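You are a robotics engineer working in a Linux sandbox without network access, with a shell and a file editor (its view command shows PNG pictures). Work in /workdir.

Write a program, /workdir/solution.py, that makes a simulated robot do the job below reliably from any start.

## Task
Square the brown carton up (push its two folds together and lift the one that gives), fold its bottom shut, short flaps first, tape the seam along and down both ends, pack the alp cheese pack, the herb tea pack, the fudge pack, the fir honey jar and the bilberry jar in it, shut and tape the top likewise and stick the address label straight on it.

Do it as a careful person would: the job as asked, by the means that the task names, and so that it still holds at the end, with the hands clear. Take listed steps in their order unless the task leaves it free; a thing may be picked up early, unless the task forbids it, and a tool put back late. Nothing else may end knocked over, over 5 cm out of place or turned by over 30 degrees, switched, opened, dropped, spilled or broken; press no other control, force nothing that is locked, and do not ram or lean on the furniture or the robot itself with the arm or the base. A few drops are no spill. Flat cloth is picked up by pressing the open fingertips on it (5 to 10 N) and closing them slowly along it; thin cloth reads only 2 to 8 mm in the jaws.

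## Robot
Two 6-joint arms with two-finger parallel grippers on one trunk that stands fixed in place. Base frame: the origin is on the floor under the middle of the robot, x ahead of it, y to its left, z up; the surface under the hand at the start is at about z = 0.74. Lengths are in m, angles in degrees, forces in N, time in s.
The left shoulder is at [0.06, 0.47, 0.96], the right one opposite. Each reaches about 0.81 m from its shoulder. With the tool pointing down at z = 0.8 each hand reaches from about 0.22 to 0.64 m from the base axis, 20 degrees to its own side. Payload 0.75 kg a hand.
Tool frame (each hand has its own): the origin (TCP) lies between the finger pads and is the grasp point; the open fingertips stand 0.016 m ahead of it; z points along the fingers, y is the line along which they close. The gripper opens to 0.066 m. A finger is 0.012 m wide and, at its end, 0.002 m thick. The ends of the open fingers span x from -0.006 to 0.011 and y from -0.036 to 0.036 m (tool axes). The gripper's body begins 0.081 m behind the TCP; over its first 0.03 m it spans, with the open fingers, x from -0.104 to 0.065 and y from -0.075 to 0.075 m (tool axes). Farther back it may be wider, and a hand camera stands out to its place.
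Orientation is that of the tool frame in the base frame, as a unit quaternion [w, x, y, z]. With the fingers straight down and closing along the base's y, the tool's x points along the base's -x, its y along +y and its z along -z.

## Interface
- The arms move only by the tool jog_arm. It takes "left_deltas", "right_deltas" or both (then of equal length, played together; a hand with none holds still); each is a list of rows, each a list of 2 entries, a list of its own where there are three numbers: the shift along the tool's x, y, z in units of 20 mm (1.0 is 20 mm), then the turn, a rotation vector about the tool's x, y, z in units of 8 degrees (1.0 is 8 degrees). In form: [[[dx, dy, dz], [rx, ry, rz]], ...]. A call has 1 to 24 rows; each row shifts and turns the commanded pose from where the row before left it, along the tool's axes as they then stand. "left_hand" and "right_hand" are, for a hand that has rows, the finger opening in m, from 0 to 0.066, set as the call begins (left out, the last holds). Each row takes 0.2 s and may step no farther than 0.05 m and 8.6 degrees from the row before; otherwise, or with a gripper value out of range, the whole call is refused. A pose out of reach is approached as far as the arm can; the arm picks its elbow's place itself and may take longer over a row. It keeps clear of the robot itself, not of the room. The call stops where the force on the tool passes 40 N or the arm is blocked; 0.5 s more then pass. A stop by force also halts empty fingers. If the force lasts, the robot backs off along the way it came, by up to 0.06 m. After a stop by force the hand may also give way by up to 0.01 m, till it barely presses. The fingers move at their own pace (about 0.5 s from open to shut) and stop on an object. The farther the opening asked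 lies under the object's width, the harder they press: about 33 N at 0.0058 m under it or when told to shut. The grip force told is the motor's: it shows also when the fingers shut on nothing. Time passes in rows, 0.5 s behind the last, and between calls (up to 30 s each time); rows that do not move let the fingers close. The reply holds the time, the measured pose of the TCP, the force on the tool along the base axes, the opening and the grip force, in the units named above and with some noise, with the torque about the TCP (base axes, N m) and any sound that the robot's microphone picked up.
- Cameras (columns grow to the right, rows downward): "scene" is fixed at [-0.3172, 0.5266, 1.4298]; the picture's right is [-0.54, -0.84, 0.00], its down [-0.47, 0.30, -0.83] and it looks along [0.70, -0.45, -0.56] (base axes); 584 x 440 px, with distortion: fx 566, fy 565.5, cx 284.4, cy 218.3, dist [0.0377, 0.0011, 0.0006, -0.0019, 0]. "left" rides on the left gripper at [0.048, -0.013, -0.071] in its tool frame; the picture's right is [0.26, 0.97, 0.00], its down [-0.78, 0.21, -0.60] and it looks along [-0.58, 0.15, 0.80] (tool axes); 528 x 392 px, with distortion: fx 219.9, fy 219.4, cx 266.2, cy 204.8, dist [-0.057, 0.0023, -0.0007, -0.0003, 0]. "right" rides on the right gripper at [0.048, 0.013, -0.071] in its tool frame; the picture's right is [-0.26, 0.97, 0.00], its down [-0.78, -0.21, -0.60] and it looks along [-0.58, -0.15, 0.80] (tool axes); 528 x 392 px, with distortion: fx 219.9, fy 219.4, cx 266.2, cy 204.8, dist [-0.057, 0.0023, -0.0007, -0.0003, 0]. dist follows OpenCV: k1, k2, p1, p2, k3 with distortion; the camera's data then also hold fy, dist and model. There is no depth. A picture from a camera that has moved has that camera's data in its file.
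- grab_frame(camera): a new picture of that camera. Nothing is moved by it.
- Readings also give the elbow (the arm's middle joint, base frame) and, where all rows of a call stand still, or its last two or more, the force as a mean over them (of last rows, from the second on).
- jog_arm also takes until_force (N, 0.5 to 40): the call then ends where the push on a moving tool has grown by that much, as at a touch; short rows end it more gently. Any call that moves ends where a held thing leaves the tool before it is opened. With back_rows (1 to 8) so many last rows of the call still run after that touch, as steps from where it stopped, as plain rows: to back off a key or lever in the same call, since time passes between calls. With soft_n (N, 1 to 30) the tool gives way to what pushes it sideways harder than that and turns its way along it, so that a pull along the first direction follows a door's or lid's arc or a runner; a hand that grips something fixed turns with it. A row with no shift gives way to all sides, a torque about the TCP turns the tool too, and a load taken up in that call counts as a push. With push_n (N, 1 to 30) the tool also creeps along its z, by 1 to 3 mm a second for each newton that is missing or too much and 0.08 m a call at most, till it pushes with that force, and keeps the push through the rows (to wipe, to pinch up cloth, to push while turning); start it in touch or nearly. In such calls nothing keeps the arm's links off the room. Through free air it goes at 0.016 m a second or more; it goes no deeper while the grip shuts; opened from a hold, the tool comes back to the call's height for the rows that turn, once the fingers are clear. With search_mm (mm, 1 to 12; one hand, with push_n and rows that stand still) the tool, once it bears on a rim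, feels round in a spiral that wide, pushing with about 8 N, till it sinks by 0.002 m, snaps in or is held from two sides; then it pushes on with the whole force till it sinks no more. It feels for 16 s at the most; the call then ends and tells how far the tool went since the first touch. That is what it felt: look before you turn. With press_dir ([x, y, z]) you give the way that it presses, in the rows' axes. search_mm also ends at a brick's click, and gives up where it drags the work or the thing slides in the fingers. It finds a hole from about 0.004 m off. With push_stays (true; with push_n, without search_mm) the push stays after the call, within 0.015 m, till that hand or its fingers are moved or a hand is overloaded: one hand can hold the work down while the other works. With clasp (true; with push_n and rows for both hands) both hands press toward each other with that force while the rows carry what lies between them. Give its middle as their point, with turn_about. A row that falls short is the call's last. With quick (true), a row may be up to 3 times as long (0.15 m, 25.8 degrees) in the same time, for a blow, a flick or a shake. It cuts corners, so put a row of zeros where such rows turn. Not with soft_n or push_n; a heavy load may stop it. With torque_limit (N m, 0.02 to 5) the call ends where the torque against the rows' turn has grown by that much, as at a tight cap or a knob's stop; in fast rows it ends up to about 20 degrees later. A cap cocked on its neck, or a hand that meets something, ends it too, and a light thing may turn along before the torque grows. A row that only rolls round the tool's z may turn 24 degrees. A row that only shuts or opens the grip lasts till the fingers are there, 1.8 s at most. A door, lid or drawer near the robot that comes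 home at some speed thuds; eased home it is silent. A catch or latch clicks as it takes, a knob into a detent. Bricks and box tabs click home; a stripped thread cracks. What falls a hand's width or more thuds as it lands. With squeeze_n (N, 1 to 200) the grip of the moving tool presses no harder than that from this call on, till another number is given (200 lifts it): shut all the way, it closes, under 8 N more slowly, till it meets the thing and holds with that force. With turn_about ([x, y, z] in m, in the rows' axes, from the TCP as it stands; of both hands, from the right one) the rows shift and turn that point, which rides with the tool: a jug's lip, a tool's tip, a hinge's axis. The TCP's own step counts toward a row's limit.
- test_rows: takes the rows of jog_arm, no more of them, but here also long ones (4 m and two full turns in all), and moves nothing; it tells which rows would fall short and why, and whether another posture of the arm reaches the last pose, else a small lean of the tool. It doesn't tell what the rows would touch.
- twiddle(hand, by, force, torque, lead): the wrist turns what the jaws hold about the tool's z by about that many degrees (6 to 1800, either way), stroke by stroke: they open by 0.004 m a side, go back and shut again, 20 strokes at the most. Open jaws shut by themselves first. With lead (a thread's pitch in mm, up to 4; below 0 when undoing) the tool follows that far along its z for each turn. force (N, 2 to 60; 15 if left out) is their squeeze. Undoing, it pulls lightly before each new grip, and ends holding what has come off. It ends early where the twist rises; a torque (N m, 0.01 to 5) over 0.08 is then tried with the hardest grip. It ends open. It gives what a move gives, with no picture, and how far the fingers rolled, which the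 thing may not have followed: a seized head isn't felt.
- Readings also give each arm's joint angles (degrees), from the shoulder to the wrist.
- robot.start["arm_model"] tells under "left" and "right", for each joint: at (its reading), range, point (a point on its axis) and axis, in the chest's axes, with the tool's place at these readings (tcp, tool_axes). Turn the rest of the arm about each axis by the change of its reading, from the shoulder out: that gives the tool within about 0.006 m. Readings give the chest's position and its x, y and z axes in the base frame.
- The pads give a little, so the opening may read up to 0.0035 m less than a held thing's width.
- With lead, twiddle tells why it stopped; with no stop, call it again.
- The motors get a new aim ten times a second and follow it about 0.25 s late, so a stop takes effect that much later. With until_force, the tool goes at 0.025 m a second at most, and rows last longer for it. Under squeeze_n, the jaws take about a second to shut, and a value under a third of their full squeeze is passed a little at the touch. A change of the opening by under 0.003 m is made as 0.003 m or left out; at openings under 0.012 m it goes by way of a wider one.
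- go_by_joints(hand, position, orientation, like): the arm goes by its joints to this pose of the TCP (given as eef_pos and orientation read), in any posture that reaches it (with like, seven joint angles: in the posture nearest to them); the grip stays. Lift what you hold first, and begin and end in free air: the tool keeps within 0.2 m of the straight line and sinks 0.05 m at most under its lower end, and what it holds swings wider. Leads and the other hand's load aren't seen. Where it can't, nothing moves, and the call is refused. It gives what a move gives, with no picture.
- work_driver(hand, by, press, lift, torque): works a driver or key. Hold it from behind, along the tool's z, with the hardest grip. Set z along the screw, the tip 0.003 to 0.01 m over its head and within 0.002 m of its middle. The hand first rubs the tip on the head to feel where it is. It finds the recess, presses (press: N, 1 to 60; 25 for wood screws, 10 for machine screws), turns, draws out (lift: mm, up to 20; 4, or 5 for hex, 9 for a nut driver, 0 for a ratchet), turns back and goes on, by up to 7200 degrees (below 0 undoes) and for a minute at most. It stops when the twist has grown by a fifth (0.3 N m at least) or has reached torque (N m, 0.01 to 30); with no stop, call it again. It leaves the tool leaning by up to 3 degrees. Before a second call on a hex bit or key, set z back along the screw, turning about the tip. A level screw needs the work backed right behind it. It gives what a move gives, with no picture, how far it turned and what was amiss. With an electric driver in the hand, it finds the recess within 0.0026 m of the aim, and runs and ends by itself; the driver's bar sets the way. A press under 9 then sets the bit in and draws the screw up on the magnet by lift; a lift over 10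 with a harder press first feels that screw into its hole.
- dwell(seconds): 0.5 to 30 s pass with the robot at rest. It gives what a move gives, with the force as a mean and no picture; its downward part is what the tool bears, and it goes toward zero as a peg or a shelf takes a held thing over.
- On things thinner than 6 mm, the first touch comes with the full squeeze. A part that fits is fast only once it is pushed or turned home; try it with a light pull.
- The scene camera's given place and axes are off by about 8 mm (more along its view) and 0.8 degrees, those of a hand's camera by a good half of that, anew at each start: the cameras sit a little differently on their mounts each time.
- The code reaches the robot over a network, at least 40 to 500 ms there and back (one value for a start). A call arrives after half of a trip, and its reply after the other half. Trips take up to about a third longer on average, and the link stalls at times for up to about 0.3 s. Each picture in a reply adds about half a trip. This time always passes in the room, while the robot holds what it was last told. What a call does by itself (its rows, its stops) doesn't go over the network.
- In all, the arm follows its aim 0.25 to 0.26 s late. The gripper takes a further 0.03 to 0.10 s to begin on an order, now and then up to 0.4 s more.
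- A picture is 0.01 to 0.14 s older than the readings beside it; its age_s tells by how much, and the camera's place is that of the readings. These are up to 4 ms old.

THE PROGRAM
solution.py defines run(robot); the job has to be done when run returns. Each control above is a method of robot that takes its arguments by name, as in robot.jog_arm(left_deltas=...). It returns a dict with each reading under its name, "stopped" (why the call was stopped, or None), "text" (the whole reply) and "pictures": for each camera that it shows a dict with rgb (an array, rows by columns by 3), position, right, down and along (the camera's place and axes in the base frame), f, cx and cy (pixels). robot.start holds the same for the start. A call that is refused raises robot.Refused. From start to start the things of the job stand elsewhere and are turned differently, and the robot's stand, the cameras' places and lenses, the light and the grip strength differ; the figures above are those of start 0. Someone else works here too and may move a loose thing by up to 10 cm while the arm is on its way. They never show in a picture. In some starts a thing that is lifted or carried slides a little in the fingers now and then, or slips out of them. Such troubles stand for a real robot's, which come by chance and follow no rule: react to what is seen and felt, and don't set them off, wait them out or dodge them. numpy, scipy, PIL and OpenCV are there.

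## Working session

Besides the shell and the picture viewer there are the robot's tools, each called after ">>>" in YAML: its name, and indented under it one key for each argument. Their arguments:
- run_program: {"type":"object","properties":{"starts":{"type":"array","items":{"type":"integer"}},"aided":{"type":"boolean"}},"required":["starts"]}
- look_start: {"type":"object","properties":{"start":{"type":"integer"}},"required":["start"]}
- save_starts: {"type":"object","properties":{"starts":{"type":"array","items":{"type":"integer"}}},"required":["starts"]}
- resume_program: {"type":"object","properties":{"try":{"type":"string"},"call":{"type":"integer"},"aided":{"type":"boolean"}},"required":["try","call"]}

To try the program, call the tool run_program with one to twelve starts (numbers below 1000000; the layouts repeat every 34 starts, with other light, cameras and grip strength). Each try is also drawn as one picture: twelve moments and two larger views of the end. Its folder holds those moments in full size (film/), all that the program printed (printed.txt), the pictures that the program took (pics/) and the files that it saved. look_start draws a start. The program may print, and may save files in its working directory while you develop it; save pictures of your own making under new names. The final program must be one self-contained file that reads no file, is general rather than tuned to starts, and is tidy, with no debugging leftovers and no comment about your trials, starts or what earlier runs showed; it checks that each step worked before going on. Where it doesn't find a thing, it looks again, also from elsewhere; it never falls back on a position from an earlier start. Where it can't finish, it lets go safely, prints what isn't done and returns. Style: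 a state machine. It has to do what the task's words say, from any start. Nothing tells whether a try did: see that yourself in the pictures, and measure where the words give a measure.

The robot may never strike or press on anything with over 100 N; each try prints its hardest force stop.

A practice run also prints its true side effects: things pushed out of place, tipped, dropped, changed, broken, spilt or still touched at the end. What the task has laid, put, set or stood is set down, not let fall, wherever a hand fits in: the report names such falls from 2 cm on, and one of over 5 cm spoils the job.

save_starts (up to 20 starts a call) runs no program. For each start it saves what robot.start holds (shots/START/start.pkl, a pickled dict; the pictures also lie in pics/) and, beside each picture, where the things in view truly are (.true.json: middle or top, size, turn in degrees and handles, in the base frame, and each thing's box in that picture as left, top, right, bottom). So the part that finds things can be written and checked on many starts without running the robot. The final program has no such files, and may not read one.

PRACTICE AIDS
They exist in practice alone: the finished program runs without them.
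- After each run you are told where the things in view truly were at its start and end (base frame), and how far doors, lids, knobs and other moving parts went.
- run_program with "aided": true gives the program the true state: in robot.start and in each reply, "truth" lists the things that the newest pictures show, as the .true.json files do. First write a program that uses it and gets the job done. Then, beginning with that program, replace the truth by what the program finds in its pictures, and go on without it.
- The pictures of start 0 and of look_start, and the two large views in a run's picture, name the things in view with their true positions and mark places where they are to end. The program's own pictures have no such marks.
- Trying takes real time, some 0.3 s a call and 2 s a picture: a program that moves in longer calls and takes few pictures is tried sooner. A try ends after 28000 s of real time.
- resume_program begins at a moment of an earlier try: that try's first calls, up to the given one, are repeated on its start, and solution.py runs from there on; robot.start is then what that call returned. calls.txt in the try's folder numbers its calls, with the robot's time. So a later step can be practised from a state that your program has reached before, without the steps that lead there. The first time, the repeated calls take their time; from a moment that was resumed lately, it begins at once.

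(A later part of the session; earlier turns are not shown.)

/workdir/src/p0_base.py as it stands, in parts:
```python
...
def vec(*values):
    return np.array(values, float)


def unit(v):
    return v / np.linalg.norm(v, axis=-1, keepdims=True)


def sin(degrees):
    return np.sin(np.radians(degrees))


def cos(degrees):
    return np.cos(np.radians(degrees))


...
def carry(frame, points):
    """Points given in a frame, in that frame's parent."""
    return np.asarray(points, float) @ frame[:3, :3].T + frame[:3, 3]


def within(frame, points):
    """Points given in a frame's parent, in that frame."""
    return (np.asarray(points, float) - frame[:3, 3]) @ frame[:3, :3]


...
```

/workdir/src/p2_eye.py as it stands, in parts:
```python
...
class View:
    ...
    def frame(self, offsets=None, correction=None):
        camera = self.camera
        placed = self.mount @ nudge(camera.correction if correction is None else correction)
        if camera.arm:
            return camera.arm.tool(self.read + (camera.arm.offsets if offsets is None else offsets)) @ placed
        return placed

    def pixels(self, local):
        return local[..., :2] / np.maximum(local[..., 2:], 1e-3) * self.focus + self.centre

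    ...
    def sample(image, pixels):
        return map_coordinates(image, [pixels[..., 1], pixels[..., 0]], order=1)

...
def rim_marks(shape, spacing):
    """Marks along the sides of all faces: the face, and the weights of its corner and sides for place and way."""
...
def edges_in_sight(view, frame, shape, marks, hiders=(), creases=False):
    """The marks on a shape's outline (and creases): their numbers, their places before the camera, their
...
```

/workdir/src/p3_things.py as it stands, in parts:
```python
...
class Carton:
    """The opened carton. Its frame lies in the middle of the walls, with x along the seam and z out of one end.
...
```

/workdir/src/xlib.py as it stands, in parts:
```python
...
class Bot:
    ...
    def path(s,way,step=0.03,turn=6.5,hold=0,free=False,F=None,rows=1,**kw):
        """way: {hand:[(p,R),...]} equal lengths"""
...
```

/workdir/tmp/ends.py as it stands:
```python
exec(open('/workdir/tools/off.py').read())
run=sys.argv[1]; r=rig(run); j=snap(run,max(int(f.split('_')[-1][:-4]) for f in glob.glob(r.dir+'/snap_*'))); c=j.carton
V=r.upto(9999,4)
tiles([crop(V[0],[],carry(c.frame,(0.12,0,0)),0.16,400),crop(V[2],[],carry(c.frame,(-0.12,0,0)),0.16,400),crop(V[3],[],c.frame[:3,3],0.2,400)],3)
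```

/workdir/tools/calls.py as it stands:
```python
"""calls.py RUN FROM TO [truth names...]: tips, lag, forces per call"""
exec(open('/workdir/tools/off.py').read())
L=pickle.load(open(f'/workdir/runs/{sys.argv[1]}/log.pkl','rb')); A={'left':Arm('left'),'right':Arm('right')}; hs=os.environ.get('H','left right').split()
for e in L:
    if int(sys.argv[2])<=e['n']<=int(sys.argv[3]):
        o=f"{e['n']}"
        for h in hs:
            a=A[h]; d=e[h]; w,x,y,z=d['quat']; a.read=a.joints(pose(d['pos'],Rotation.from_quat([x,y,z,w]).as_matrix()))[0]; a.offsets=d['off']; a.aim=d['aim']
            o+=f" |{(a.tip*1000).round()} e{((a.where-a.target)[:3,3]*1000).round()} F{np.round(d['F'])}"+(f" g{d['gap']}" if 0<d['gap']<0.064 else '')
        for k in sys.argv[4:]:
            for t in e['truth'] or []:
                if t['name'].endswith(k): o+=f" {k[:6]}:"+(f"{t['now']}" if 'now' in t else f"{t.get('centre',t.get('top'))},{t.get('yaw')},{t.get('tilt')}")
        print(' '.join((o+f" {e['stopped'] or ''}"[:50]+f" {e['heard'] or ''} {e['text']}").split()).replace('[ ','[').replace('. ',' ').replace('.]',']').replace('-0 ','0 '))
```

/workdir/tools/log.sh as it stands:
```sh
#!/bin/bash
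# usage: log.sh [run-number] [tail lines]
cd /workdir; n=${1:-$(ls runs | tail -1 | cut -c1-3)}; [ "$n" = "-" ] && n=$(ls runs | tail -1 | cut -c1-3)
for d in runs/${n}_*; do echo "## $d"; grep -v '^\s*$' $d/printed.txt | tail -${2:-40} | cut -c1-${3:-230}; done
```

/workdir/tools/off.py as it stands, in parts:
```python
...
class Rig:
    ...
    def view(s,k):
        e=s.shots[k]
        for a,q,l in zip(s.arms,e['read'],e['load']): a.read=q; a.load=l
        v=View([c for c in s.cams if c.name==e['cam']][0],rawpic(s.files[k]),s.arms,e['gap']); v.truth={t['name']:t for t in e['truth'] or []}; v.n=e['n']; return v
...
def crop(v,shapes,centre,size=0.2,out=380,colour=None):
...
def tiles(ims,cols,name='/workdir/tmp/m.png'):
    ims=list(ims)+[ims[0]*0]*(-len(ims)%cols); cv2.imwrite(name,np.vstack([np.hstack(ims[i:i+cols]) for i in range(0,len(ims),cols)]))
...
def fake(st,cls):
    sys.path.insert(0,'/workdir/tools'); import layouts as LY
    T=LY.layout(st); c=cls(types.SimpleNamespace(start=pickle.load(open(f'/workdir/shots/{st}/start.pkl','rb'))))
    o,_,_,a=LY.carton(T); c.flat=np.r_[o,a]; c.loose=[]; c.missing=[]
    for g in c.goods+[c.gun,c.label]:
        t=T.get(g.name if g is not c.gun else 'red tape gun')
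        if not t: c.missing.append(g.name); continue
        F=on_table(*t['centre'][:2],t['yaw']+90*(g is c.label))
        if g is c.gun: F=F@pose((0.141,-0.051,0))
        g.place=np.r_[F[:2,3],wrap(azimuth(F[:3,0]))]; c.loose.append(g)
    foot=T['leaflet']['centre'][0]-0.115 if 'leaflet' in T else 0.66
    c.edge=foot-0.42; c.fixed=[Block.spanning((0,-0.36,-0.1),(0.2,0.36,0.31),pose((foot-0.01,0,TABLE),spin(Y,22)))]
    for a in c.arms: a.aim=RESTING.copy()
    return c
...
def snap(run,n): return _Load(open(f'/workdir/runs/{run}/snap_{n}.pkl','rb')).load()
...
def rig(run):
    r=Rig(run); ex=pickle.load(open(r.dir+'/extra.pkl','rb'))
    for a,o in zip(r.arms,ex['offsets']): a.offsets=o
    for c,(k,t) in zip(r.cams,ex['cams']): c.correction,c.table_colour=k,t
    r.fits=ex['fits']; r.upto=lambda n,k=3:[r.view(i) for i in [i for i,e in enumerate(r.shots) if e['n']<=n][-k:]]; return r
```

```bash
cd /workdir; bash tools/log.sh - 40 200; python3 tmp/ends.py 064_start4
```

```text
## runs/064_start4
[223 370s] end
[225 372s] [0.151 -0.06 60 ] true [152 3 -72] own [146 -4 -75] axis [0.01 1 -0.01] box [337 -60 881] 148 up 1.000 [90, 90] F [-0 0 -6] [-1 -1 18] []
[227 374s] [0.166 -0.04 50 ] true [170 7 -52] own [164 -0 -56] axis [0.01 1 -0 ] box [337 -60 881] 148 up 1.000 [90, 90] F [3 -2 -5] [-0 -0 20] []
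[229 376s] [0.176 -0.01 40 ] true [180 8 -19] own [176 4 -25] axis [-0.01 1 -0.01] box [337 -60 881] 148 up 1.000 [90, 90] F [1 -0 -7] [0 -1 20] []
[231 378s] [0.18 0.01 35 ] true [190 6 1] own [184 -0 -5] axis [0 1 -0.01] box [337 -60 881] 148 up 1.000 [90, 90] F [-0 -1 -6] [-0 -1 21] []
[233 380s] [0.18 0.03 30 ] true [190 5 22] own [186 -0 16] axis [0 1 -0.01] box [337 -60 881] 148 up 1.000 [90, 90] F [2 -2 -5] [1 -2 19] snap ['snap']
[235 382s] [0.18 0.05 25 ] true [190 5 43] own [185 -0 37] axis [0.01 1 -0 ] box [337 -59 881] 148 up 1.000 [90, 90] F [1 -1 -6] [0 -1 20] []
[237 383s] [0.18 0.07 20 ] true [191 7 69] own [188 2 63] axis [0.01 1 -0 ] box [337 -59 881] 148 up 1.000 [90, 90] F [-1 2 -7] [-0 -1 19] []
[239 386s] [0.136 0.09 20 ] true [144 5 85] own [139 -0 79] axis [0.01 1 0 ] box [337 -59 881] 148 up 1.000 [90, 90] F [6 -8 2] [0 -0 19] []
[252 416s] mark
calls 252 real 82s cpu 1s
```

View /workdir/runs/064_start4/film.png

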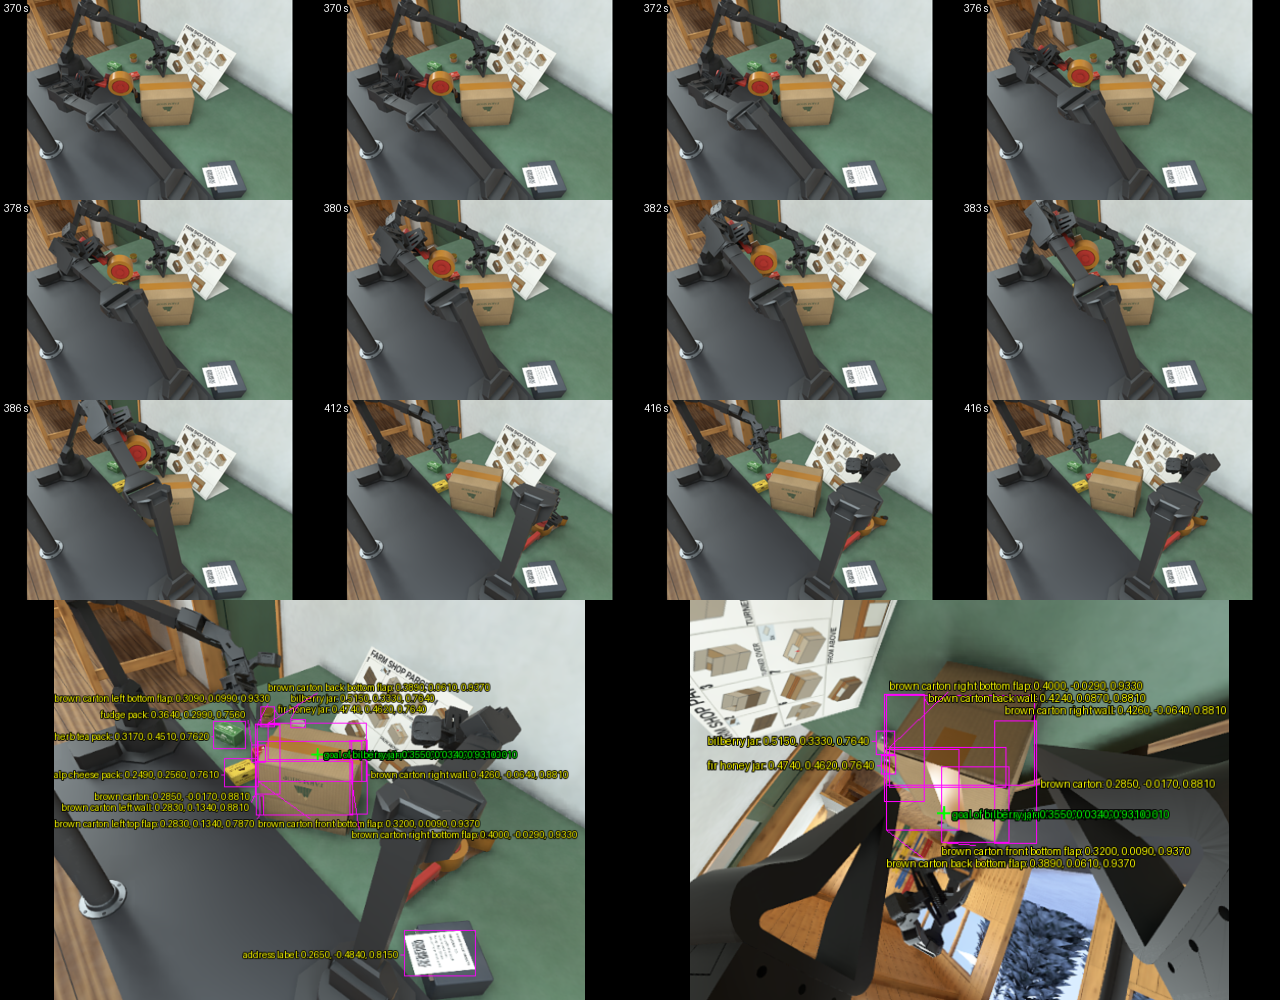

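```bash
cd /workdir; python3 tools/calls.py 064_start4 238 252 | cut -c1-220
```

```text
238 |[376 -1 939] e[-3 0 -5] F[0 0 19] |[200 45 1202] e[-10 4 -12] F[0 10 2] g0.022
240 |[383 27 977] e[-2 -1 -9] F[-1 -1 -3] |[200 45 1202] e[-9 4 -12] F[0 10 1] g0.022
241 |[384 26 980] e[-2 -1 -6] F[1 -1 -3] |[418 -330 1042] e[-2 0 -2] F[5 2 -2] g0.0217
242 |[384 26 982] e[-1 -1 -4] F[1 -2 -2] |[474 -336 1001] e[0 1 2] F[-4 -1 -5] g0.0217
243 |[385 26 984] e[-1 -1 -2] F[1 -1 -2] |[431 -337 786] e[5 2 7] F[1 0 2] g0.0217
244 |[385 27 984] e[-1 -1 -2] F[2 -1 -3] |[430 -337 755] e[7 2 6] F[1 0 8] g0.0217
245 |[385 26 985] e[-1 -1 -1] F[2 -2 -2] |[429 -336 754] e[6 3 5] F[0 0 1] g0.0546
246 |[385 26 985] e[-1 -1 -1] F[1 -2 -2] |[426 -336 843] e[3 3 4] F[0 0 -3] g0.0546
247 |[244 120 1009] e[-2 1 -1] F[5 -2 0] |[427 -336 845] e[4 4 6] F[1 0 -3] g0.0546
250 |[243 120 1009] e[-2 1 -1] F[3 -2 0] |[452 -224 1023] e[1 0 6] F[0 0 -3]
```

View /workdir/tmp/m.png

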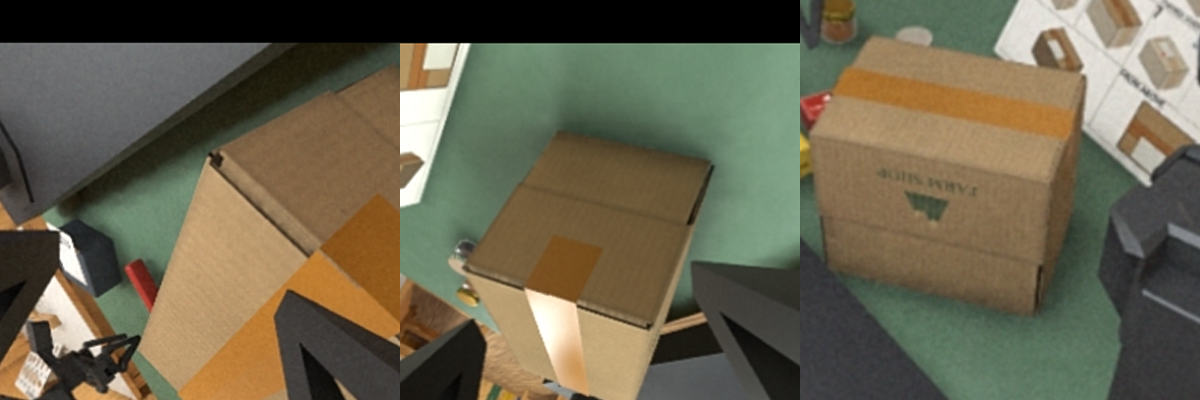

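```bash
cd /workdir; ls runs | tail -12; grep -v '^\s*$' runs/058_start19/printed.txt | tail -14 | cut -c1-250; python3 tools/calls.py 058_start19 128 150 | cut -c1-200
```

```text
057_start19
057_start4
057_start8
058_start19
058_start4
058_start8
059_start4
060_start4
061_start4
062_start4
063_start4
064_start4
[107 177s] fold_short_flaps
[111 180s] box [0.417 0.004 0.882] az 145 sh 88 [2 2 0 -1] sup 0.60 | true [0.409 0.002 0.881] az 145 up -1.00 bW93 lW87 rW87
[111 180s] box [0.417 0.004 0.882] az 144 sh 88 [2 2 -0 -0] sup 0.60 | true [0.409 0.002 0.881] az 145 up -1.00 bW93 lW87 rW87
[111 180s] box [0.417 0.004 0.882] az 145 sh 88 [2 2 0 -0] sup 0.60 | true [0.409 0.002 0.881] az 145 up -1.00 bW93 lW87 rW87
[111 180s] dict_values([(-0.025, 8, 0, 135), (-0.025, 28, 0, 315)]) 5.08
[116 190s] confirm carton [-0.002 -0.001] 0.76 284
[122 207s] held [0.414 -0.002 0.882] az 143 up -1.00 bW92 lB143 lW88 rB122 rW88 [array([1., -1., 4]), array([-3., 4., 7])]
[129 217s] box [0.421 -0 0.882] az 144 sh 88 [87 -0 87 -1] sup 0.72 | true [0.413 -0.002 0.881] az 143 up -1.00 bW92 lB86 lW88 rB72 rW88
[129 217s] fold_long_flaps
[133 219s] box [0.421 -0.001 0.882] az 144 sh 88 [87 -0 85 -1] sup 0.72 | true [0.413 -0.002 0.881] az 143 up -1.00 bW92 lB86 lW88 rB72 rW88
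[133 219s] dict_values([(0, 28, -25, 270), (0, 8, 0, 45)]) 2.43
[137 227s] confirm carton [-0.002 0.001] 0.5 294
EXC Trouble('the arm stopped: stopped in row 16 (left hand): the arm was blocked; the commanded pose is now the measured one') [('drive', 1836), ('step', 1766), ('fold_long_flaps', 1659), ('push_flaps', 1630), ('move', 410), ('play', 378), ('send', 3
calls 139 real 280s cpu 22s
130 |[354 84 1133] e[-1 -1 2] F[-4 4 -4] |[350 -70 1143] e[-3 -3 7] F[2 3 2]
134 |[489 91 1033] e[1 0 -0] F[-6 3 -3] |[354 -92 1032] e[0 1 -2] F[4 5 2]
138 |[488 92 986] e[0 1 -8] F[6 -4 2] |[353 -93 992] e[0 0 -2] F[4 4 2]
139 |[510 101 984] e[66 72 23] F[-2 2 -1] |[395 -42 992] e[-5 -13 32] F[2 2 6] stopped in row 16 (left hand): the arm was blocke
```

```bash
cd /workdir; cat > tmp/t3.py <<'EOF'
import sys; sys.path.insert(0,'/workdir/tools')
from off import *
def rim_score(c,views,flap,angle):
    upper=c.upper.copy(); upper[flap]=angle
    shape=replace(c,upper=upper).shape; marks=rim_marks(shape,0.006); own=(marks[0]==4+flap)&(marks[1][:,2]>0.3); marks=[m[own] for m in marks]
    tot,n=0,0
    for v in views:
        _,local,normals,_=edges_in_sight(v,v.frame(),shape,marks,(),True)
        lines=v.pixels(local)[:,None]+np.arange(-3,4)[:,None]*normals[:,None]
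        b=v.sample(np.log(v.rgb.sum(2)+30.),lines); ok=(v.sample(v.open,lines)>0.9).all(1)
        s=np.minimum(np.abs(b[:,2:]-b[:,:-2]).max(1)/0.2,1); tot+=(s*ok).sum(); n+=ok.sum()
    return tot/(n+15)
ims=[]
for run in '058_start19','058_start8','058_start4':
    r=rig(run)
    for f in r.fits:
        if 60<f['upper'][0]<100 and f['upper'][1]<20:
            V=r.upto(f['n'],f['k']); c=Carton(f['frame'],f['shear'],f['upper'].copy(),f['lower']); T={k:t for v in V for k,t in v.truth.items()}
            A=np.arange(60,99,3)
            for flap,name in (0,'left'),(2,'right'):
                S=np.array([rim_score(c,V,flap,a) for a in A]); print(run,f['n'],flap,T[f'brown carton {name} bottom flap']['now'],round(c.upper[flap]),A[S.argmax()],(S*100).round().astype(int))
            if len(ims)<3: ims+=[crop(v,[c.shape],c.frame[:3,3]+0.06*Z,0.17,400) for v in V]
tiles(ims,3)
EOF
python3 tmp/t3.py
```

```text
058_start19 129 0 86.4 87 93 [24 25 25 26 42 46 46 48 67 73 76 76 73]
058_start19 129 2 72.4 87 78 [21 23 26 41 68 72 72 56 40 41 41 39 37]
058_start19 133 0 86.4 87 93 [24 24 26 26 41 45 45 47 64 71 74 75 71]
058_start19 133 2 72.4 85 75 [19 21 24 38 65 72 71 60 41 40 37 35 32]
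058_start8 140 0 87.5 87 87 [36 37 39 41 41 43 46 64 81 82 78 78 64]
058_start8 140 2 83.2 85 84 [39 42 42 44 43 42 50 64 78 78 70 62 42]
058_start8 144 0 87.5 86 90 [32 32 33 35 34 39 46 58 79 80 81 76 67]
058_start8 144 2 83.2 85 84 [39 41 42 43 44 44 46 51 70 69 68 65 40]
058_start4 129 0 88.6 89 90 [33 39 40 41 43 46 49 51 55 75 76 76 75]
058_start4 129 2 84.5 86 90 [37 38 39 40 42 44 48 67 69 73 74 62 58]
058_start4 133 0 88.6 88 93 [37 40 40 42 45 47 48 51 63 76 77 77 76]
058_start4 133 2 84.5 86 90 [36 37 37 40 41 43 46 65 69 71 74 67 45]
```

View /workdir/tmp/m.png

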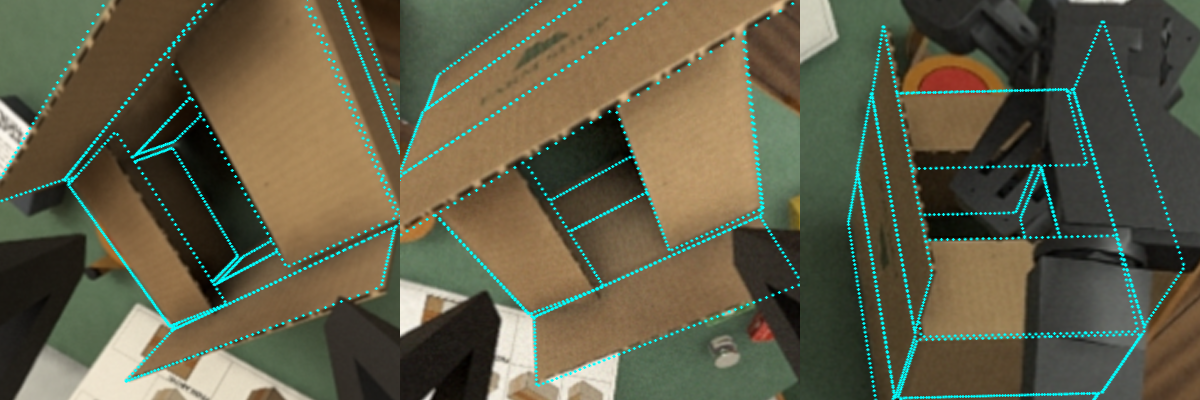

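```bash
cd /workdir; cat > tmp/t4.py <<'EOF'
import sys; sys.path.insert(0,'/workdir/tools')
from off import *
best=[]
for run in '058_start19','058_start8','058_start4','057_start4':
    r=rig(run)
    for k,e in enumerate(r.shots):
        t=[t for t in e['truth'] or [] if t['name']=='leaflet']
        if t and e['cam']!='scene':
            v=r.view(k); loc=within(v.frame(),vec(*t[0]['centre'])); 
            if np.linalg.norm(loc[:2])/loc[2]<0.6 and loc[2]>0: best.append((np.linalg.norm(loc)/max(0.2,abs(unit(vec(*t[0]['centre'])-v.frame()[:3,3])@vec(0.93,0,-0.37))),run,k,v,vec(*t[0]['centre'])))
best.sort(key=lambda b:b[0]); print([b[:3] for b in best[:3]])
ims=[]
for b in best[:1]:
    v,c=b[3],b[4]; up=vec(sin(22),0,cos(22)); a,bb=np.meshgrid(np.linspace(0.22,-0.22,1100),np.linspace(0.16,-0.16,800))
    P=c+a[...,None]*Y+bb[...,None]*up; u=v.pixels(within(v.frame(),P)).astype(np.float32)
    ims.append(cv2.remap(v.rgb[...,::-1].copy(),u[...,0],u[...,1],cv2.INTER_CUBIC))
tiles(ims,1)
EOF
python3 tmp/t4.py; ls tmp/*.png | head -30
```

```text
[]
tmp/m.png
tmp/m2.pngTraceback (most recent call last):
  File "/workdir/tmp/t4.py", line 17, in <module>
    tiles(ims,1)
    ~~~~~^^^^^^^
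  File "/workdir/tools/off.py", line 49, in tiles
    ims=list(ims)+[ims[0]*0]*(-len(ims)%cols); cv2.imwrite(name,np.vstack([np.hstack(ims[i:i+cols]) for i in range(0,len(ims),cols)]))
                   ~~~^^^
IndexError: list index out of range
```

View /workdir/tmp/m.png

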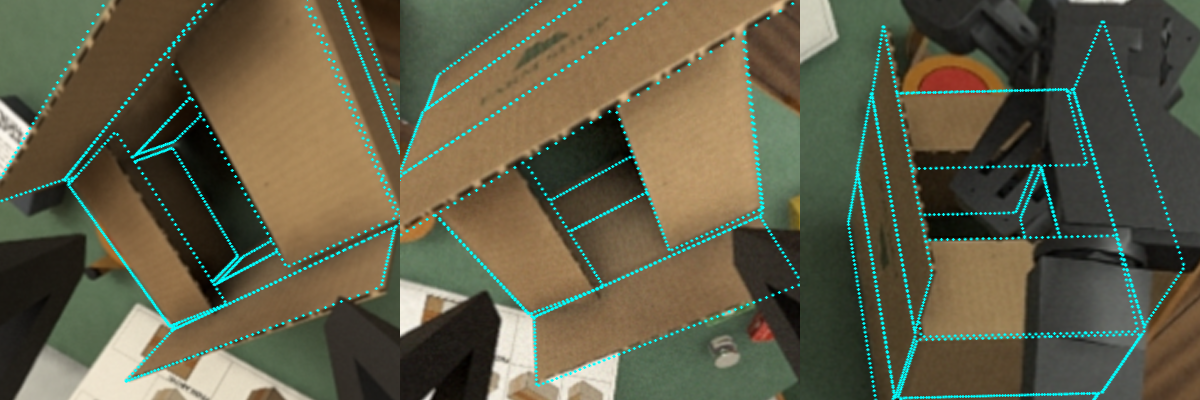

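```bash
cd /workdir; cat > tmp/t4.py <<'EOF'
import sys; sys.path.insert(0,'/workdir/tools')
from off import *
best=[]
for run,n in ('058_start19',107),('058_start8',103),('058_start4',164):
    r=rig(run); L=snap(run,n).fixed[0]; c=carry(L.frame,(-0.09,0,0.04))
    for k,e in enumerate(r.shots):
        if e['cam']!='scene':
            v=r.view(k); loc=within(v.frame(),c)
            if np.linalg.norm(loc[:2])/loc[2]<0.8 and loc[2]>0: best.append((np.linalg.norm(loc)/max(0.2,abs(unit(c-v.frame()[:3,3])@vec(0.93,0,-0.37))),run,k,v,c))
best.sort(key=lambda b:b[0]); print([b[:3] for b in best[:4]])
ims=[]
for b in best[:2]:
    v,c=b[3],b[4]; up=vec(sin(22),0,cos(22)); a,bb=np.meshgrid(np.linspace(0.25,-0.25,750),np.linspace(0.17,-0.17,510))
    P=c+a[...,None]*Y+bb[...,None]*up; u=v.pixels(within(v.frame(),P)).astype(np.float32)
    ims.append(cv2.remap(v.rgb[...,::-1].copy(),u[...,0],u[...,1],cv2.INTER_CUBIC))
tiles(ims,2)
EOF
python3 tmp/t4.py
```

```text
[(np.float64(0.3817759754379925), '058_start4', 29), (np.float64(0.3834199407988726), '058_start4', 26), (np.float64(0.4350291827873766), '058_start19', 45), (np.float64(0.437955476305995), '058_start4', 70)]
```

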